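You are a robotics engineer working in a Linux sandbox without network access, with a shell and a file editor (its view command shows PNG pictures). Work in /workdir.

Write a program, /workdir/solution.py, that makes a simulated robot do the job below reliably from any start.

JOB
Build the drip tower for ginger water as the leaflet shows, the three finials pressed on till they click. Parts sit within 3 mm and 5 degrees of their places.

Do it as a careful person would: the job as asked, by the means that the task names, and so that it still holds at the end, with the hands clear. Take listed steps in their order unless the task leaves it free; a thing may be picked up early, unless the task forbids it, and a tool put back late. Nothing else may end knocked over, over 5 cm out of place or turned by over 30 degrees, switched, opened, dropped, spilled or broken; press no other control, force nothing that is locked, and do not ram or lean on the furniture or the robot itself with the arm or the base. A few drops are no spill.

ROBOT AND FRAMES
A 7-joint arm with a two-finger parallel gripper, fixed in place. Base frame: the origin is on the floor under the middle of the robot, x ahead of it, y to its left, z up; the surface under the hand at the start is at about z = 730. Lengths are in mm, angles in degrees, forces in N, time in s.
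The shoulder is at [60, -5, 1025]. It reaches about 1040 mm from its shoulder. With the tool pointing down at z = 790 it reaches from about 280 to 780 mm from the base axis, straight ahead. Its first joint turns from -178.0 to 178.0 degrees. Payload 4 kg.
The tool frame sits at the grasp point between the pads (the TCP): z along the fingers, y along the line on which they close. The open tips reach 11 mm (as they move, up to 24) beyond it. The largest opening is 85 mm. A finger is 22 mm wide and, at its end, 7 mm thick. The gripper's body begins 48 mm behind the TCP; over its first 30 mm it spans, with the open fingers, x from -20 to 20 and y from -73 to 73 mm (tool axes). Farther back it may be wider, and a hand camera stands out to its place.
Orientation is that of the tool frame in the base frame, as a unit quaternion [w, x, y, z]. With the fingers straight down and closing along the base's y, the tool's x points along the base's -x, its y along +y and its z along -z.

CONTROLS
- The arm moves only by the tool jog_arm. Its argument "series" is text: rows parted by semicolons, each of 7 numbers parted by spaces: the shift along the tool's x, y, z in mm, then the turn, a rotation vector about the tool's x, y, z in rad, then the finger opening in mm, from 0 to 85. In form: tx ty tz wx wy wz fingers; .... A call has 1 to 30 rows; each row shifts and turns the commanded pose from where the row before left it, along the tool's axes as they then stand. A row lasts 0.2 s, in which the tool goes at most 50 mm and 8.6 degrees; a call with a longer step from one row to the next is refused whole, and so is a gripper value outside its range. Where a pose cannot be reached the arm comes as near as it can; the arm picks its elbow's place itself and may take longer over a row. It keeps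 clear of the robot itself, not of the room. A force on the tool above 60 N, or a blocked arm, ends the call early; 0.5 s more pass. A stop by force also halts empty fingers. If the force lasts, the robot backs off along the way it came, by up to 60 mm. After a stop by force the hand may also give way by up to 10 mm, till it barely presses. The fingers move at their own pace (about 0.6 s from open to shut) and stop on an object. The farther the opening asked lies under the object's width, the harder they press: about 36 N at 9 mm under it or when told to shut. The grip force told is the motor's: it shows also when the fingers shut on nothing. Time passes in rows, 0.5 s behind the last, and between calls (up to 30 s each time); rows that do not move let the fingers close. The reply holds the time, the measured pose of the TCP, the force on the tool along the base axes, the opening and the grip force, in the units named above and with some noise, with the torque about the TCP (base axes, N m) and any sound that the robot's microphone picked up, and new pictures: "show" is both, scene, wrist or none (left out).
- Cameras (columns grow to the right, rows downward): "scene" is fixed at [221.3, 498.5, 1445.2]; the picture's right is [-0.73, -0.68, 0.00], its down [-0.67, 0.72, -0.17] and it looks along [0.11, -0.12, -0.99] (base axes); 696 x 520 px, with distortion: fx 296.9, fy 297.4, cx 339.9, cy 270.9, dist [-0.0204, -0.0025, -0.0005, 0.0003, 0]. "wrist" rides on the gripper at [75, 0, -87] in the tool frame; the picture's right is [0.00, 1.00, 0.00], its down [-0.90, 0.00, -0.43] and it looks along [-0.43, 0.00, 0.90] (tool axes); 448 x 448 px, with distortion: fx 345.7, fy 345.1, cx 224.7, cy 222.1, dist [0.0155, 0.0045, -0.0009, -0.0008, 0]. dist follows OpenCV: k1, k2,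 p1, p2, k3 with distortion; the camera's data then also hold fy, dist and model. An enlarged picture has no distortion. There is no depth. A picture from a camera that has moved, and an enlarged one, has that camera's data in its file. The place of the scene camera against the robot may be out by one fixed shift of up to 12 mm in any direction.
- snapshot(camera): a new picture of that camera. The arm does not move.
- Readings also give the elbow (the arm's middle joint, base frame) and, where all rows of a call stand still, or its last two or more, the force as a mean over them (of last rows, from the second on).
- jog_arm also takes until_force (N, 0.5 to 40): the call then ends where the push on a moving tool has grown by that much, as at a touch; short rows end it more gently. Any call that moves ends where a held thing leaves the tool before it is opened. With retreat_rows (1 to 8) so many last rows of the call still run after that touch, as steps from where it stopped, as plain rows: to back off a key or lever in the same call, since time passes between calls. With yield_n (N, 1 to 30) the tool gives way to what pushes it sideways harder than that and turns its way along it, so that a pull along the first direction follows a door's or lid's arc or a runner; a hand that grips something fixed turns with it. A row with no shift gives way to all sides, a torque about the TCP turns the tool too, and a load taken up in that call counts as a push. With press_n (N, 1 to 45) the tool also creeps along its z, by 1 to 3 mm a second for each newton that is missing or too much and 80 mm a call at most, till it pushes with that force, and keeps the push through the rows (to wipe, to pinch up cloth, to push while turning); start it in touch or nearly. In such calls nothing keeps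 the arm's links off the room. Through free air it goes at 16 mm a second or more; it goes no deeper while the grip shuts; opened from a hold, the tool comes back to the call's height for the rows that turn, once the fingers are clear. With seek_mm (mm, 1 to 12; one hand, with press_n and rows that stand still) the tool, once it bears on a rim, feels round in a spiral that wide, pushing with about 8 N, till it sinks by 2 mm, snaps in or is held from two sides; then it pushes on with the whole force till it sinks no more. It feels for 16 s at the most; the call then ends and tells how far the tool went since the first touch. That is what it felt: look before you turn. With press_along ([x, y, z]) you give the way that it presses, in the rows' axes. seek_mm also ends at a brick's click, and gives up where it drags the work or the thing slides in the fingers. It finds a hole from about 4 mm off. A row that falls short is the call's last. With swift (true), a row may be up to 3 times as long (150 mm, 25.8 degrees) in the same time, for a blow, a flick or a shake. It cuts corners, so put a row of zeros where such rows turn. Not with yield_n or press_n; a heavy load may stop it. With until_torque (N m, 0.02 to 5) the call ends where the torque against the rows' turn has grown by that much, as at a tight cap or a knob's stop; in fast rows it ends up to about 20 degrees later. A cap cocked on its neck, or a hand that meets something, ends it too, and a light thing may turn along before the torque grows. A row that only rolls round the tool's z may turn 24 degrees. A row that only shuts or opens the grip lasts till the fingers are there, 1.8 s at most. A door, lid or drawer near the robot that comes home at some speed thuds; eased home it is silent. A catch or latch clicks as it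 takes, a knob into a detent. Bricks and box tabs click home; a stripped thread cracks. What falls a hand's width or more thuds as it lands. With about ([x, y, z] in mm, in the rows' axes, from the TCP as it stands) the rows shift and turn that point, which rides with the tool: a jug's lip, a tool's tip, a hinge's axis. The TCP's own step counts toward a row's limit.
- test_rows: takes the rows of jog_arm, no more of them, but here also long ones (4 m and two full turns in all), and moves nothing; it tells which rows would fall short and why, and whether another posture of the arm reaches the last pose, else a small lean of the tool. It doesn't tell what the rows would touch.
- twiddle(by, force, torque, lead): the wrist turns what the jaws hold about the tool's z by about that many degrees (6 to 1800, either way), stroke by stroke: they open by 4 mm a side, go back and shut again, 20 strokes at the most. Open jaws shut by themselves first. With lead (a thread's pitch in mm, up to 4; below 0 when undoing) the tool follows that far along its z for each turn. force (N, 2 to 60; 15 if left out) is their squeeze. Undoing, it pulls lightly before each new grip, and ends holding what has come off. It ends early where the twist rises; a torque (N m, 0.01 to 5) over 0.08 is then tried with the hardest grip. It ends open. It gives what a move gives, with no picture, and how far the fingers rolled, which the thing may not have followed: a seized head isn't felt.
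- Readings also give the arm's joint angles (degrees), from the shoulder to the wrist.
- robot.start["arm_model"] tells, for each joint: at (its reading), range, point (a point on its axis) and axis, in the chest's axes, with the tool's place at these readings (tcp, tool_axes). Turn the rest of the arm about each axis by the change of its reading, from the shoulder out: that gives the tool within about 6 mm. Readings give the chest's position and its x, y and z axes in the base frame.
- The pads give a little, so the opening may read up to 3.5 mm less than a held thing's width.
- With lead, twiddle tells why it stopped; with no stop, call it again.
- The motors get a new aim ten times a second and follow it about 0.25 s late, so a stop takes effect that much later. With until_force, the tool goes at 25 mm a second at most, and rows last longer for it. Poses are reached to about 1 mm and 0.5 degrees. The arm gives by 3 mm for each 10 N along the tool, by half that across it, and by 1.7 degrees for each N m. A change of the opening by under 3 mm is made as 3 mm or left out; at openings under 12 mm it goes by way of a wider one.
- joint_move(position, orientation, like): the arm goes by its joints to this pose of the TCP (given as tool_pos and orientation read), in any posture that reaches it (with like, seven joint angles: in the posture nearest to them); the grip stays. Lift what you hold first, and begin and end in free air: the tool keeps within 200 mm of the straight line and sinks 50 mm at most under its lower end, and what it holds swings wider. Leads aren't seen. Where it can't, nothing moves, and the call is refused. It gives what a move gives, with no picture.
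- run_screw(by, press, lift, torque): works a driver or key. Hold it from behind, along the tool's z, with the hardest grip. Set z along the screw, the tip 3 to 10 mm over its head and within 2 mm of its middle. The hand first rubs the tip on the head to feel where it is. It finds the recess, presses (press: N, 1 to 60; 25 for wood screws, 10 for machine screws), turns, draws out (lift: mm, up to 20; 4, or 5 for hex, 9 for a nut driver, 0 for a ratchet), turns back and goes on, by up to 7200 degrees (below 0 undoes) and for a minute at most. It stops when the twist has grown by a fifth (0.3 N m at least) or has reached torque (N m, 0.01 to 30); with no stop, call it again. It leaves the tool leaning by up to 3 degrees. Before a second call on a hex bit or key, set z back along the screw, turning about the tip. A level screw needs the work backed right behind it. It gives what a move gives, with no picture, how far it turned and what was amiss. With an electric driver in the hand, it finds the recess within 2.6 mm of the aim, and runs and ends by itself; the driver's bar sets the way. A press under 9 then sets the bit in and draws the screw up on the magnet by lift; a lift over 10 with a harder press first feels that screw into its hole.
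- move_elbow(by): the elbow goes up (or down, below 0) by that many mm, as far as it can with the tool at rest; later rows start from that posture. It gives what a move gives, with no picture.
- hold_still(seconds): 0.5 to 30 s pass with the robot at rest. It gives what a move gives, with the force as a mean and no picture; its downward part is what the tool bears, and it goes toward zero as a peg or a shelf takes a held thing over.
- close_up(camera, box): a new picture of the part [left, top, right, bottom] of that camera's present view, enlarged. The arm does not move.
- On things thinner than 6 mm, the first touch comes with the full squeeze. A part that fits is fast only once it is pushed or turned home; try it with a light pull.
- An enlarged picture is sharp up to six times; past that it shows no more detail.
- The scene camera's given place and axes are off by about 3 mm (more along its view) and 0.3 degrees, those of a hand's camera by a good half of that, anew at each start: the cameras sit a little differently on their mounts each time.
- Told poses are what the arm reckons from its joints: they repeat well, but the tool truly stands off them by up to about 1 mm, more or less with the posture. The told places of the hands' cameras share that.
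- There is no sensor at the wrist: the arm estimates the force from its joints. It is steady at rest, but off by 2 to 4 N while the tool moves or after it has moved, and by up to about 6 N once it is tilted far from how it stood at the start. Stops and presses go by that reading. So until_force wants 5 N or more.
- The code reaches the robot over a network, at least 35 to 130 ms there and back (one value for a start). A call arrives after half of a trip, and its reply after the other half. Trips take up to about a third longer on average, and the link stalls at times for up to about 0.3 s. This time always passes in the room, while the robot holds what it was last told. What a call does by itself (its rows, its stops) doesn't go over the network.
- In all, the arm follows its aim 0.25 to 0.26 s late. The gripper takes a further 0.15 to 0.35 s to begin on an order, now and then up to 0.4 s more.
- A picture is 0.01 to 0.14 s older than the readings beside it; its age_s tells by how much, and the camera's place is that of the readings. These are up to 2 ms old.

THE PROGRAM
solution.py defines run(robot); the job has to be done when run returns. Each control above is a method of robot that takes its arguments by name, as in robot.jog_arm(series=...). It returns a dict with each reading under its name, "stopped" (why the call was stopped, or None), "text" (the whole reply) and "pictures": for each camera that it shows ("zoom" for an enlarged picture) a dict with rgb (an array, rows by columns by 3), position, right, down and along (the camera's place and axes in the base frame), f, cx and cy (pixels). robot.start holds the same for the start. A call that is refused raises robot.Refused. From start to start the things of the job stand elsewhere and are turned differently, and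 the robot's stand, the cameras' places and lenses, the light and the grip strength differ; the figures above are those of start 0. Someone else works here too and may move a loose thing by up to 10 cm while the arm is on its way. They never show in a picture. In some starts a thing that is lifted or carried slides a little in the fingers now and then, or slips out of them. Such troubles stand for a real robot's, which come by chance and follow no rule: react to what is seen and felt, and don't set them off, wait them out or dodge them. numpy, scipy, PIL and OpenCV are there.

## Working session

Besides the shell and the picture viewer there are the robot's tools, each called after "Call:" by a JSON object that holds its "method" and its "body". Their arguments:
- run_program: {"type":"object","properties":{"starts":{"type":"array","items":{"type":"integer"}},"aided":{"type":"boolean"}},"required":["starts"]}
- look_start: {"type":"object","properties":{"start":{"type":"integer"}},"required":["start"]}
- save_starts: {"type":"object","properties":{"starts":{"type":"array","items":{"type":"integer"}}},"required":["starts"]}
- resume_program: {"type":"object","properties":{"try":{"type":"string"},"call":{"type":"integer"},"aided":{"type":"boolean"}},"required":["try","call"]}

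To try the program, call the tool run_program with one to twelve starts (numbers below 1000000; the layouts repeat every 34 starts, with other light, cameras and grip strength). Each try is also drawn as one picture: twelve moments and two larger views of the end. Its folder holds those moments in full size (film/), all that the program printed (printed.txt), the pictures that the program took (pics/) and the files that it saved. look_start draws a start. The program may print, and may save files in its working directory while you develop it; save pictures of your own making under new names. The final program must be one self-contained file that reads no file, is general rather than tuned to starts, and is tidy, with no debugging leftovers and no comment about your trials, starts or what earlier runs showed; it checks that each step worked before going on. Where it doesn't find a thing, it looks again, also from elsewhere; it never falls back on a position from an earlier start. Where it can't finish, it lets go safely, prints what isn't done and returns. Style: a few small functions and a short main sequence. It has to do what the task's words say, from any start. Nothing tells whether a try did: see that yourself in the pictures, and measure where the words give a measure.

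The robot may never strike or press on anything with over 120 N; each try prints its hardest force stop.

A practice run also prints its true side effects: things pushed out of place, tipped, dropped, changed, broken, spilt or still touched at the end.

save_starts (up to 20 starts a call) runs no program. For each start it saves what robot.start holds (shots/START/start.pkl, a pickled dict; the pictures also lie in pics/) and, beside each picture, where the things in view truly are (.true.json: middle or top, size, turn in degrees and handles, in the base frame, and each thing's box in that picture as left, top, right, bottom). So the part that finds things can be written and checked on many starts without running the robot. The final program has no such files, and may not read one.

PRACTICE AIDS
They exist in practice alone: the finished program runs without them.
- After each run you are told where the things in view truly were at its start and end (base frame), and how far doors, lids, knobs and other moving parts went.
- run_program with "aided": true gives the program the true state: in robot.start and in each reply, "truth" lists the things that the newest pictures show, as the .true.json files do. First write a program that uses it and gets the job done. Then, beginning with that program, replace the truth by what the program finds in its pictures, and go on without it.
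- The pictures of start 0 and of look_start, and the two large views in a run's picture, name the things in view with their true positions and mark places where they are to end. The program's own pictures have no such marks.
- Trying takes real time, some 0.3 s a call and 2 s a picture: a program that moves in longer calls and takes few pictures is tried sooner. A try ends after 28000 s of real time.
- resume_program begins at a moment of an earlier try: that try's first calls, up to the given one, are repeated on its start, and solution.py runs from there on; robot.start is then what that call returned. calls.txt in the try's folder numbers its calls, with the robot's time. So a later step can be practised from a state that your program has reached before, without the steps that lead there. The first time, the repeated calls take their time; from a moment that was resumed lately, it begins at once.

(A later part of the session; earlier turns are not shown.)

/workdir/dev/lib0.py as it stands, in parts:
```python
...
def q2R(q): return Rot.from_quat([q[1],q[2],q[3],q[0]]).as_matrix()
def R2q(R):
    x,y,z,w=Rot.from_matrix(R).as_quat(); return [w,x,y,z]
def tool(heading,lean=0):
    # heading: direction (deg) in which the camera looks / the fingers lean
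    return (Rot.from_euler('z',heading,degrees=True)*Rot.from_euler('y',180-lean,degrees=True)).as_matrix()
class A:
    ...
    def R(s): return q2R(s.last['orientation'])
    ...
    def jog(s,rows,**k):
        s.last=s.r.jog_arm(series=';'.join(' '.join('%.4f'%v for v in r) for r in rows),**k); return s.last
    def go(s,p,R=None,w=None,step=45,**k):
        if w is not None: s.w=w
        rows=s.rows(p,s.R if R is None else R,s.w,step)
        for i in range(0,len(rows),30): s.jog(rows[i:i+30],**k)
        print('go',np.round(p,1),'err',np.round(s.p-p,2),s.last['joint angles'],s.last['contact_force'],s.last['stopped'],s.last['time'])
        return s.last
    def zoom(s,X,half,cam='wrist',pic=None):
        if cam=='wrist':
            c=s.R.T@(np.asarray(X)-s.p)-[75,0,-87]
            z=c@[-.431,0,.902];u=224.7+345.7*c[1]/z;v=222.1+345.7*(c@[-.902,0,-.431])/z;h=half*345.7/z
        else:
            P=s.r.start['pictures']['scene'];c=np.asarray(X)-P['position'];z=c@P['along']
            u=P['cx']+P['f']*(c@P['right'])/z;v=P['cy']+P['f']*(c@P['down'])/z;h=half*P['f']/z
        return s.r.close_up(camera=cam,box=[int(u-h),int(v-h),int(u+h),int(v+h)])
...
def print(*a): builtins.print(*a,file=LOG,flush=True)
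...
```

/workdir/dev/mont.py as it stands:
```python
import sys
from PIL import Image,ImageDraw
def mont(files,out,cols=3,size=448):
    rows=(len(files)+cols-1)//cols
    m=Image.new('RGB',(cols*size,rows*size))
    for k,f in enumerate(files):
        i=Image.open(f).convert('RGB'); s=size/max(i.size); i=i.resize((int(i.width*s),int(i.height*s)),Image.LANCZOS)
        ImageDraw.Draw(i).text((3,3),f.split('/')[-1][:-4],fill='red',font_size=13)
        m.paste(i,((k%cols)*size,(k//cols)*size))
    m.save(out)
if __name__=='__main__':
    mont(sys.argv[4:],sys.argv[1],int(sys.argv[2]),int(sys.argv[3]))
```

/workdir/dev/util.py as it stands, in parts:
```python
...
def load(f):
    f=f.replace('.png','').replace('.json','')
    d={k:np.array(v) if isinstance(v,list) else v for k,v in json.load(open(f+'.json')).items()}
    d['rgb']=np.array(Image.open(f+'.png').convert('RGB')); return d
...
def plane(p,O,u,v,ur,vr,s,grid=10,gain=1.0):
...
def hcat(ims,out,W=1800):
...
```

View /workdir/v/a.png

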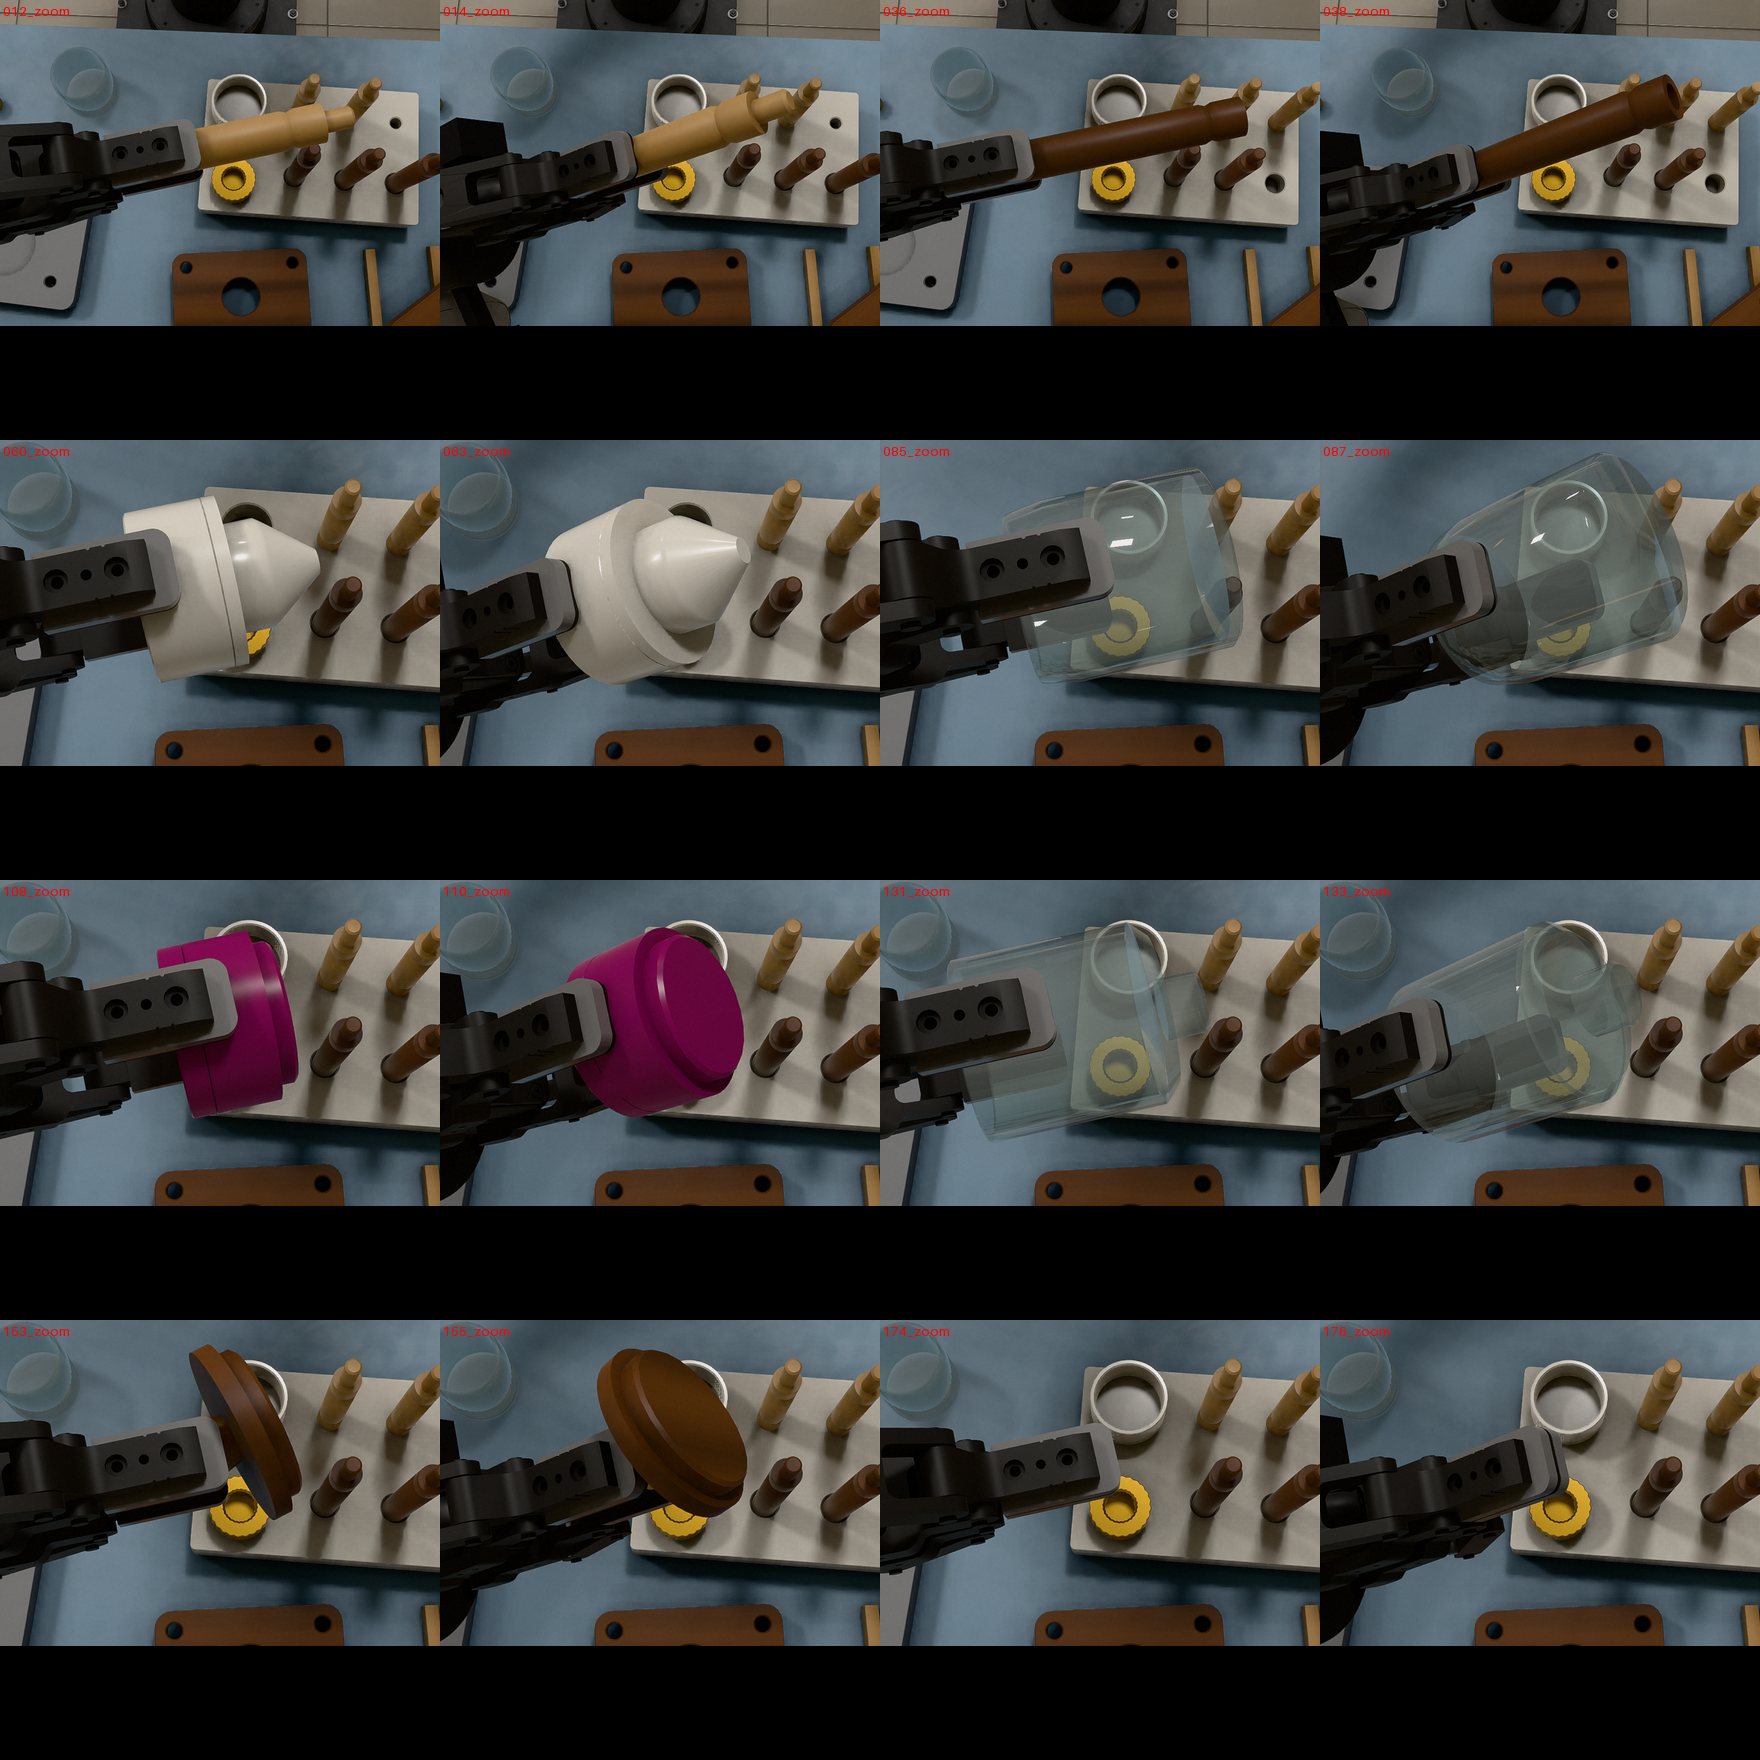

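```bash
cd /workdir/dev; python3 - <<'E'
from util import *
from scipy.spatial.transform import Rotation as Rot
import pickle
S=pickle.load(open('../shots/5/start.pkl','rb'))['pictures']['scene']
C=S['position']+S['along']*230
F=sorted(glob.glob('../runs/009_start5/pics/*zoom.png'))[::2]
ims=[]
Rr=Rot.from_rotvec(np.radians(90)*np.array([.5,.866,0])).as_matrix()
for f,(n,h,out,L,ln,g) in zip(F,[('pale',95,35,60,0,1.2),('dark',118,55,50,0,1.6),('funnel',64,35,62,0,1),('carafe',55,20,66,0,1),('ginger',36,20,38,0,1.4),('tank',65,35,78,0,1),('lid',42,25,36,15,1.5)]):
    p=load(f)
    d=Rr@[0,0,-1.]; tcp=C-d*out
    up=Rr@Rot.from_euler('z',60,degrees=True).apply(Rot.from_euler('y',ln,degrees=True).apply([0,0,1.]))
    O=tcp-up*h
    u=np.cross(O+up*20-p['position'],up); u/=np.linalg.norm(u)
    ims.append(plane(p,O,u,up,(-36,36) if n not in('pale','dark') else (-18,18),(-10,L),6,grid=5,gain=g))
hcat(ims,'../v/a.png',1780)
E
```

```text
(no output)
```

View /workdir/v/a.png

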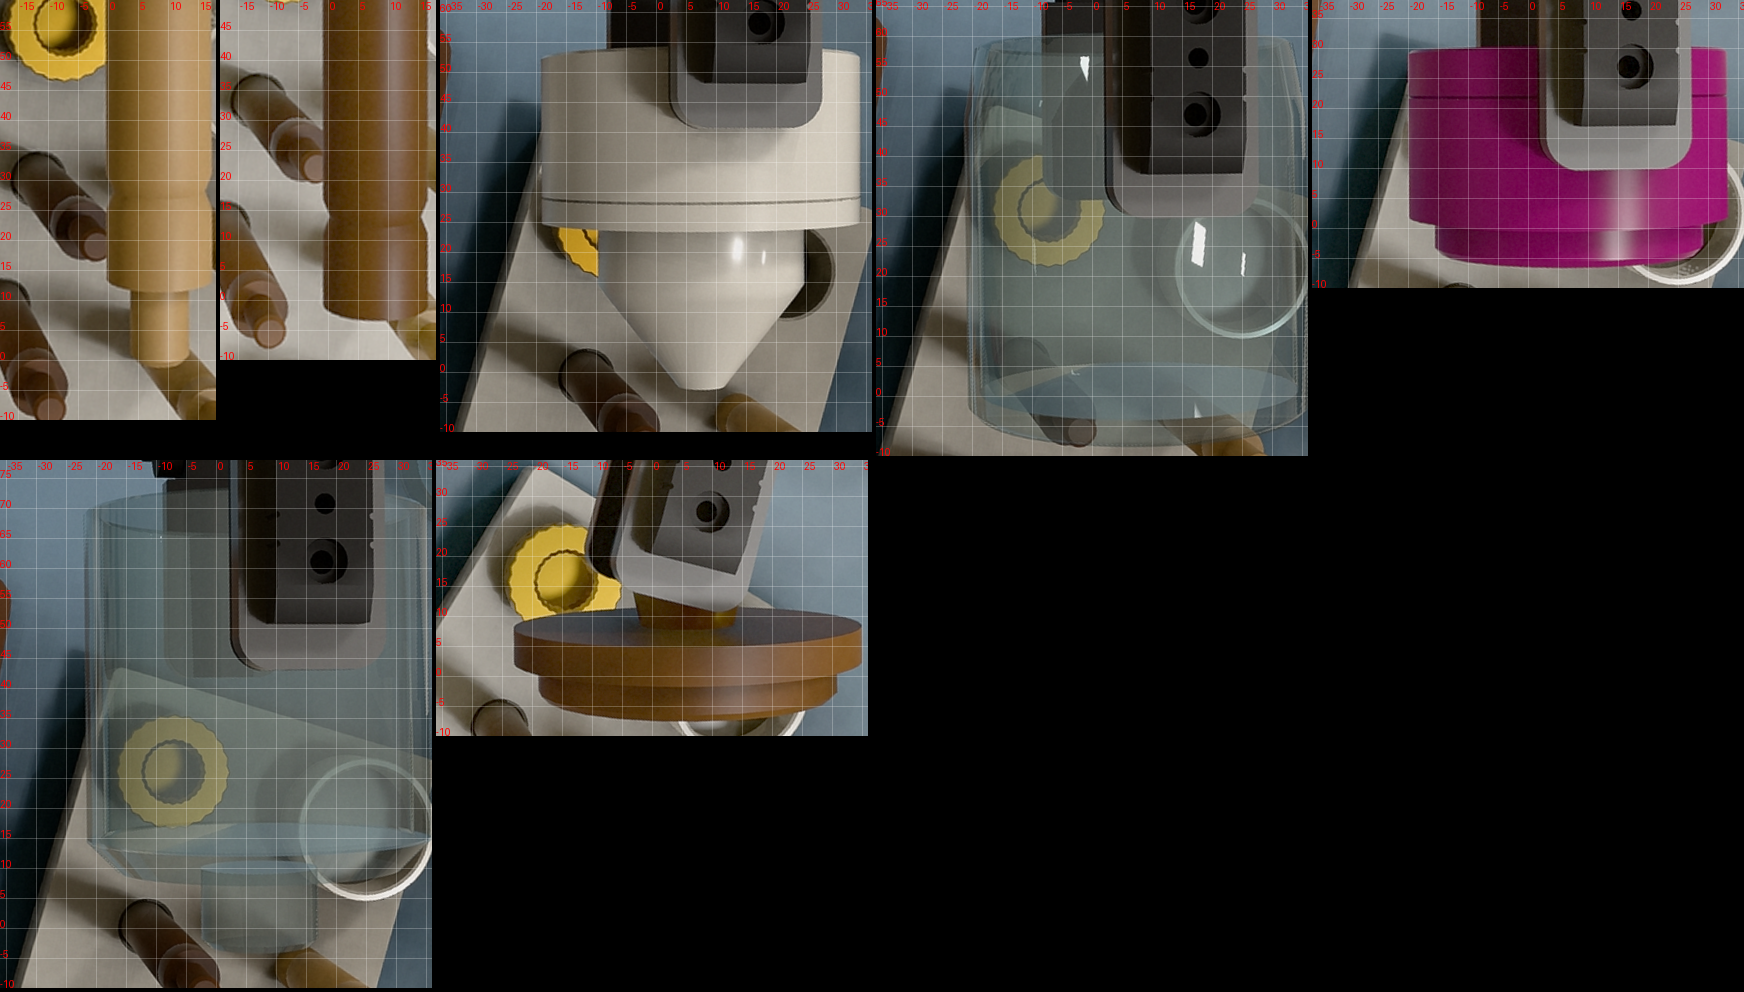

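```bash
cd /workdir
cd dev; cat >> lib0.py <<'E'
SH=np.array([60,0,1025.]);L1,L2,L3=420.8,314.4,309.4
def ik(p,R):
    d=p-L3*R[:,2]-SH; D=np.linalg.norm(d)
    j1=np.arctan2(d[1],d[0]); j4=np.pi-np.arccos((L1**2+L2**2-D**2)/(2*L1*L2)); j2=np.arccos(d[2]/D)-np.arccos((L1**2+D**2-L2**2)/(2*L1*D))
    F=Rot.from_euler('ZY',[j1,j2+j4]).as_matrix()
    a,b,c=Rot.from_matrix(F.T@R@np.diag([-1,-1,1])).as_euler('ZYZ')
    return np.degrees([j1,j2,0,j4,-a,b,-c])
def jl(a,p,R):
    q=ik(np.asarray(p,float),R)
    try:
        a.last=a.r.joint_move(position=list(map(float,p)),orientation=R2q(R),like=list(q))
        print('jl',np.round(p,1),'err',np.round(a.p-p,2),np.round(np.array(a.last['joint angles'])-q,1),np.round(q),a.last['stopped'],a.last['time']); return True
    except a.r.Refused as e:
        print('refused',p,q,e); return False
def survey(a):
    az=np.arange(-60,91,25)
    for r,z,seq in((470,1080,az[::-1]),(690,1080,az)):
        for h in seq:
            if jl(a,[r*np.cos(np.radians(h)),r*np.sin(np.radians(h)),z],tool(h+180,-25.5)):
                a.r.snapshot(camera='wrist')
E
cat > e5.py <<'E'
def run(robot):
    a=A(robot)
    survey(a)
    T=np.array([500,200,900.]);R=tool(200,0)
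    jl(a,T,R)
    for i in range(3): a.jog([[0,0,0,0,0,0,85]]); print('zero',np.round(a.p-T,2),a.last['orientation'],a.last['contact_force'])
    for i in range(8): a.jog([[0.25,0,0,0,0,0,85]]); print('x+.25',np.round(R.T@(a.p-T),2))
    for i in range(8): a.jog([[-0.25,0,0,0,0,0,85]]); print('x-.25',np.round(R.T@(a.p-T),2))
    for i in range(6): a.jog([[0,0.5,0,0,0,0,85]]); print('y+.5',np.round(R.T@(a.p-T),2))
    for i in range(4): a.go(T,R)
    for i in range(6): a.jog([[0,0,2,0,0,0,85]]*3); print('z6',np.round(R.T@(a.p-T),2),a.last['contact_force'])
    for i in range(3): a.jog([[0,0,-20,0,0,0,85]]);a.jog([[0,0,20,0,0,0,85]]); print('updown',np.round(R.T@(a.p-T),2),a.last['contact_force'])
    print(a.last['text'])
    S=robot.start['pictures']['scene']; C=S['position']+S['along']*330
    R0=tool(240,0); jl(a,C+[0,0,40],R0)
    Rs=Rot.from_rotvec(np.radians(90)*np.array([.5,.866,0])).as_matrix()@R0
    for turn in (0,90):
      for w in (85,30):
        R2=Rs@Rot.from_euler('z',turn,degrees=True).as_matrix()
        a.go(C+Rs[:,2]*90+[0,0,20],R2,w); a.jog([[0,0,0,0,0,0,w]]*3); a.zoom(C,150,'scene'); print('HAND',a.last['tool_pos'],a.last['orientation'])
E
cat lib0.py e5.py > ../solution.py; python3 -c "
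import pickle
print({tuple(pickle.load(open(f'../shots/{s}/start.pkl','rb'))['arm_model']['point'][0]) for s in range(34)})"
```

```text
{(60.0, 0.0, -128.4)}
```

Call:
{"method": "run_program", "body": {"starts": [5]}}

```text
start 5: the program ran to its end; ended at 95 s after 82 calls; force stops 0; side effects: none; picture: runs/010_start5/film.png
truly, at the start (base frame, mm): tower base middle [536.0, 329.0, 741.0], turned 131.0 degrees; pale post middle [176.0, 514.0, 811.0], turned -47.0 degrees; dark post middle [222.0, 556.0, 814.0], turned -47.0 degrees; pale post middle [211.0, 477.0, 811.0], turned -47.0 degrees; dark post middle [256.0, 520.0, 814.0], turned -47.0 degrees; pale post middle [245.0, 441.0, 811.0], turned -47.0 degrees; dark post middle [290.0, 484.0, 814.0], turned -47.0 degrees; tower deck middle [273.0, 714.0, 746.0], turned 172.0 degrees; tower deck middle [418.0, 545.0, 748.0], turned -40.0 degrees; ginger basket middle [714.0, 95.0, 747.0], turned 38.0 degrees; cumin basket middle [803.0, -49.0, 743.0], turned 127.0 degrees; lemon peel basket middle [763.0, 335.0, 743.0], turned -4.0 degrees; carafe middle [381.0, 267.0, 761.0], turned 77.0 degrees; drip funnel middle [283.0, 395.0, 764.0], turned -47.0 degrees; filter disc middle [684.0, -52.0, 738.0], turned 122.0 degrees; drip valve middle [339.0, 447.0, 760.0], turned -47.0 degrees
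truly, at the end (base frame, mm): tower base middle [536.0, 329.0, 741.0], turned 131.0 degrees; pale post middle [176.0, 514.0, 811.0], turned -47.0 degrees; dark post middle [222.0, 556.0, 814.0], turned -47.0 degrees; pale post middle [211.0, 477.0, 811.0], turned -47.0 degrees; dark post middle [256.0, 520.0, 814.0], turned -47.0 degrees; pale post middle [245.0, 441.0, 811.0], turned -47.0 degrees; dark post middle [290.0, 484.0, 814.0], turned -47.0 degrees; tower deck middle [273.0, 714.0, 746.0], turned 172.0 degrees; tower deck middle [418.0, 545.0, 748.0], turned -40.0 degrees; ginger basket middle [714.0, 95.0, 747.0], turned 38.0 degrees; cumin basket middle [803.0, -49.0, 743.0], turned 127.0 degrees; lemon peel basket middle [763.0, 335.0, 743.0], turned -4.0 degrees; carafe middle [381.0, 267.0, 761.0], turned 77.0 degrees; drip funnel middle [283.0, 395.0, 764.0], turned -47.0 degrees; tank lid middle [767.0, 172.0, 744.0], turned -70.0 degrees; finial middle [513.0, 183.0, 741.0], turned 138.0 degrees
```

```bash
cd /workdir; cut -c1-150 runs/010_start5/log.txt | sed -n '1,3p;13,64p'; cd dev; python3 - <<'E'
from util import *
from lib0 import q2R
import re
F=sorted(glob.glob('../runs/010_start5/pics/*zoom.png'))
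H=[eval('['+l[5:].replace('] [','],[')+']') for l in open('../runs/010_start5/log.txt') if l.startswith('HAND')]
ims=[]
for k,(f,(p,q)) in enumerate(zip(F,H)):
    R=q2R(q); u=R[:,0] if k<2 else R[:,1]
    if k==1: continue
    ims.append(plane(load(f),p,u,R[:,2],(-125,125) if k<2 else (-85,85),(-270,35),2.6,grid=20,gain=2.2))
hcat(ims,'../v/a.png')
E
```

```text
refused [np.float64(2.87791997799628e-14), np.float64(470.0), 1080] [100.10112226   5.36244417   0.         100.26595105   5.71075112
  49.35862809 -12.86122391] it found no way there; nothing moved
jl [ 198.6  426.  1080. ] err [ 0.37  0.54 -0.1 ] [-10.2   0.5 -10.3  -0.7   0.5   0.5  -0.1] [ 75.   2.   0. 104.   6.  49. -13.] None 8.8
jl [ 528.6  443.5 1080. ] err [ 0.03 -0.12  0.2 ] [-0.7  0.  -1.2 -0.1  1.1  0.1 -0.7] [44. 28.  0. 68.  2. 58. -5.] None 32.7
jl [ 291.6  625.4 1080. ] err [-0.01 -0.35 -0.1 ] [ 0.1 -0.   0.4 -0.  -0.4  0.1  0.3] [71. 32.  0. 63.  3. 60. -7.] None 34.9
jl [   0.  690. 1080.] err [-0.   0.1  0.3] [-1.3  0.1 -2.9 -0.1  2.6  0.1 -1.4] [96. 36.  0. 56.  3. 63. -7.] None 36.9
jl [500. 200. 900.] err [-0.6  0.2  0.1] [ 0.3 -0.2  0.5  0.3 -0.3 -0.2  0.2] [24. 32.  0. 92. -0. 56. -4.] None 41.7
zero [-0.5  0.2  0.4] [0.0, 0.985, 0.173, 0.002] [-0.9, -1.4, 0.6]
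zero [-0.5  0.2  0.3] [0.0, 0.985, 0.173, 0.002] [-0.9, -1.4, 0.5]
zero [-0.5  0.2  0.3] [0.0, 0.985, 0.173, 0.002] [-1.0, -1.4, 0.5]
x+.25 [-0.4  -0.36 -0.3 ]
x+.25 [ 0.44 -0.91 -0.2 ]
x+.25 [ 0.44 -0.91 -0.2 ]
x+.25 [ 0.44 -0.91 -0.3 ]
x+.25 [ 0.94  0.34 -0.3 ]
x+.25 [ 0.88  0.21 -0.2 ]
x+.25 [ 1.75 -0.43 -0.4 ]
x+.25 [ 1.72 -0.33 -0.4 ]
x-.25 [ 1.75 -0.43 -0.5 ]
x-.25 [ 1.72 -0.33 -0.5 ]
x-.25 [ 1.43 -0.12 -0.4 ]
x-.25 [ 1.4  -0.34 -0.  ]
x-.25 [ 1.4  -0.34 -0.1 ]
x-.25 [ 0.44  0.26 -0.1 ]
x-.25 [0.73 0.05 0.2 ]
x-.25 [0.73 0.05 0.2 ]
y+.5 [-0.21  0.56  0.1 ]
y+.5 [-0.17  0.47  0.1 ]
y+.5 [0.34 1.4  0.1 ]
y+.5 [0.28 1.27 0.2 ]
y+.5 [-0.33  2.65 -0.1 ]
y+.5 [-0.29  2.55 -0.1 ]
go [500. 200. 900.] err [ 0.  -0.2 -0.2] [24.6, 31.6, 0.5, 92.0, -0.3, 56.2, -4.1] [-0.3, -0.7, 0.6] None 63.1
go [500. 200. 900.] err [ 0.9  0.1 -0.4] [24.4, 32.1, 0.4, 91.1, -0.5, 57.3, -3.8] [-0.8, -1.4, 0.4] None 63.9
go [500. 200. 900.] err [-0.4  0.4  1. ] [24.6, 31.5, 0.3, 92.0, -0.2, 56.4, -3.7] [0.3, -1.3, -0.1] None 64.7
go [500. 200. 900.] err [ 0.3 -0.2 -0.2] [24.5, 31.6, 0.5, 92.1, -0.3, 56.2, -4.1] [0.4, -0.7, 0.5] None 65.7
z6 [-0.22  0.03  6.8 ] [-0.9, -1.2, 1.2]
z6 [-0.21 -0.29 12.7 ] [-0.1, -1.0, 0.9]
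z6 [-0.51  0.24 18.5 ] [1.0, -0.2, -0.1]
z6 [-0.29  0.21 24.7 ] [-1.1, -1.4, 1.4]
z6 [-0.64  0.3  30.8 ] [-0.2, 0.3, 0.5]
z6 [-0.35  0.09 36.6 ] [0.6, -0.6, 0.7]
updown [-0.56  0.65 37.  ] [1.0, -0.8, -0.3]
updown [-0.55  0.33 37.  ] [-0.1, -1.1, 1.3]
updown [ 0.06  0.13 37.2 ] [-0.5, -0.9, 0.8]
time: 78.1
tool_pos: [500.1, 199.9, 862.8]
orientation: [0.002, 0.985, 0.173, -0.002]
contact_force: [-0.5, -0.9, 0.8]
ft_torque: [0.0, 0.06, 0.14]
width: 85.1
gripper_force: 0.1
joint angles: [24.6, 34.9, 0.3, 94.1, 0.1, 51.3, -4.5]
elbow: [281.2, 95.1, 1370.0]
joints allow a turn about the tool's z of: [220.0, -230.0]
```

View /workdir/v/a.png

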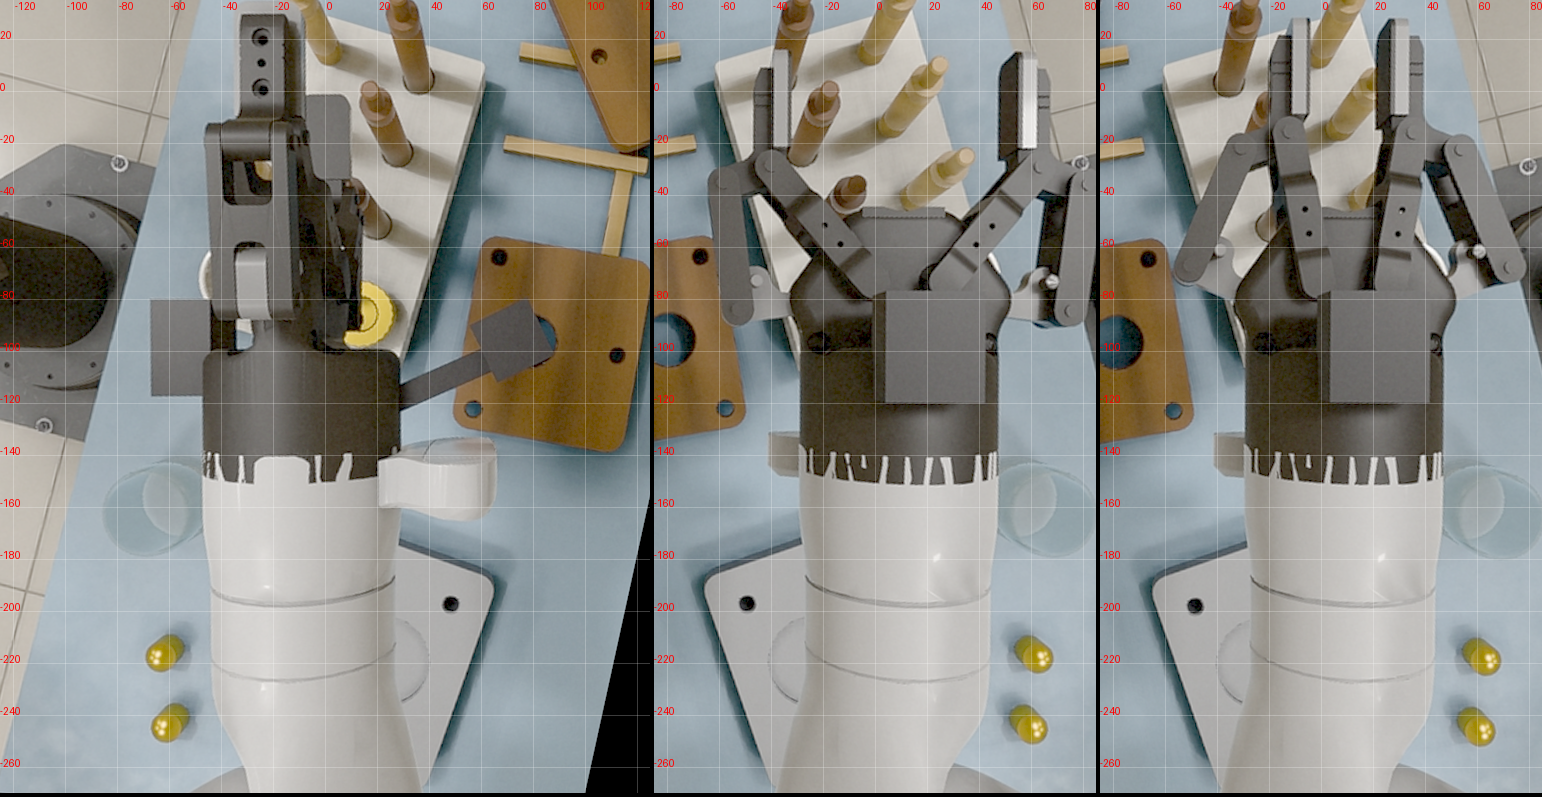

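```bash
cd /workdir; python3 dev/mont.py v/a.png 5 360 $(ls runs/010_start5/pics/*_wrist.png | tail -n +2| sed -n '1,4p;8,13p'); cd dev; python3 - <<'E'
import pickle,numpy as np
def back(s,u,v,z):
    p=pickle.load(open(f'../shots/{s}/start.pkl','rb'))['pictures']['scene']
    d=p['along']+p['right']*(u-p['cx'])/p['f']+p['down']*(v-p['cy'])/p['f']; return np.round(p['position']+d*(z-p['position'][2])/d[2])
print(back(0,515,297,870),back(0,527,222,870),back(1,482,248,870),back(5,390,87,870),back(5,303,85,870),back(10,0,350,870))
print('leaflet',back(0,195,317,730),back(0,201,156,730),back(7,251,271,730),back(7,289,125,730))
def tri(s,uv,foot):
    p=pickle.load(open(f'../shots/{s}/start.pkl','rb'))['pictures']['scene']
    A,B=foot; e=(B-A)/np.linalg.norm(B-A)
    for (u,v),F in zip(uv,foot):
        d=p['along']+p['right']*(u-p['cx'])/p['f']+p['down']*(v-p['cy'])/p['f']
        t=((F-p['position'])@e)/(d@e); X=p['position']+t*d; print(np.round(X-F))
tri(7,[(91,155),(196,8)],[back(7,251,271,730),back(7,289,125,730)])
tri(10,[(383,76),(577,117)],[back(10,351,199,730),back(10,511,253,730)]); print(back(10,351,199,730),back(10,511,253,730))
E
```

```text
[  4. 234. 870.] [ 79.  97. 870.] [ 31. 257. 870.] [ 47. 244. 870.] [161. 135. 870.] [ -9.   9. 870.]
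leaflet [479. 728. 730.] [776. 436. 730.] [586. 548. 730.] [882. 233. 730.]
[106.  99. 261.]
[109. 102. 247.]
[151.   2. 253.]
[169.   2. 244.]
[ 668. -198.  730.] [ 674. -614.  730.]
```

View /workdir/v/a.png

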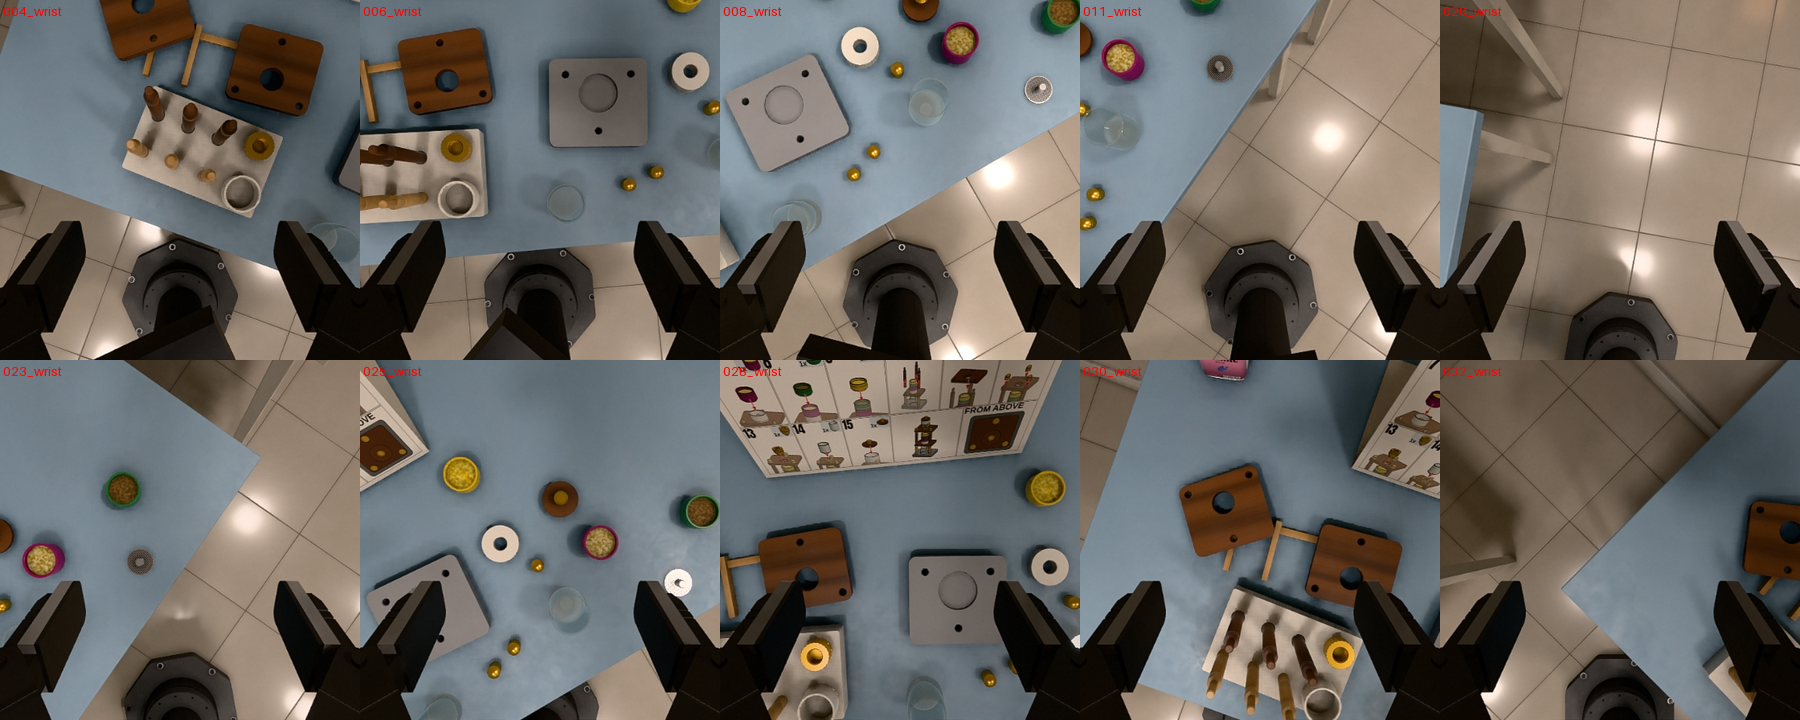

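```bash
cd /workdir
cd dev; cat > e6.py <<'E'
def run(robot):
    a=A(robot)
    T=robot.start['truth']; builtins.open('truth.pkl','wb').write(pickle.dumps(T))
    IDX=[]
    def keep(tag,r): IDX.append((tag,{k:v for k,v in list(r['pictures'].values())[0].items()},a.last['tool_pos'],a.last['orientation'],a.last['width']))
    for r,seq in ((400,np.linspace(66,-54,6)),(680,np.linspace(-50,76,7))):
        for h in seq:
            if jl(a,[r*np.cos(np.radians(h)),r*np.sin(np.radians(h)),1070],tool(h+180,-25.5)):
                keep('survey',a.r.snapshot(camera='wrist'))
    B=np.array([t for t in T if t['name']=='tower base'][0]['centre'])+[0,0,11]
    hd=np.degrees(np.arctan2(B[1],B[0]-60)); ln=5 if np.hypot(*B[:2])<680 else 25
    for dh,dl,turns in ((0,0,(-120,0,120)),(0,15,(60,-60))):
        R0=tool(hd+180+dh,-ln-dl)
        for t in turns:
            if jl(a,B-R0[:,2]*190,R0@Rot.from_euler('z',t,degrees=True).as_matrix()):
                keep('base',a.zoom(B,105))
    seen=set()
    for t in T:
        n=t['name']
        if n in ('tower base','cumin basket') or (n in seen and n!='tower deck'): continue
        seen.add(n)
        X=np.array(t['centre']); hd=np.degrees(np.arctan2(X[1],X[0]-60)); rr=np.hypot(*X[:2])
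        ln=0 if rr<690 else 20 if rr<800 else 35
        R=tool(hd+180,-ln); p=X-R[:,2]*(170 if ln==0 else 200)
        if jl(a,[p[0],p[1],990],R):
            a.go(p,R); keep(n,a.zoom(X,95 if 'deck' in n else 50)); a.go([p[0],p[1],990],R)
    pickle.dump(IDX,builtins.open('idx.pkl','wb'))
E
cat lib0.py e6.py > ../solution.py
```

```text
(no output)
```

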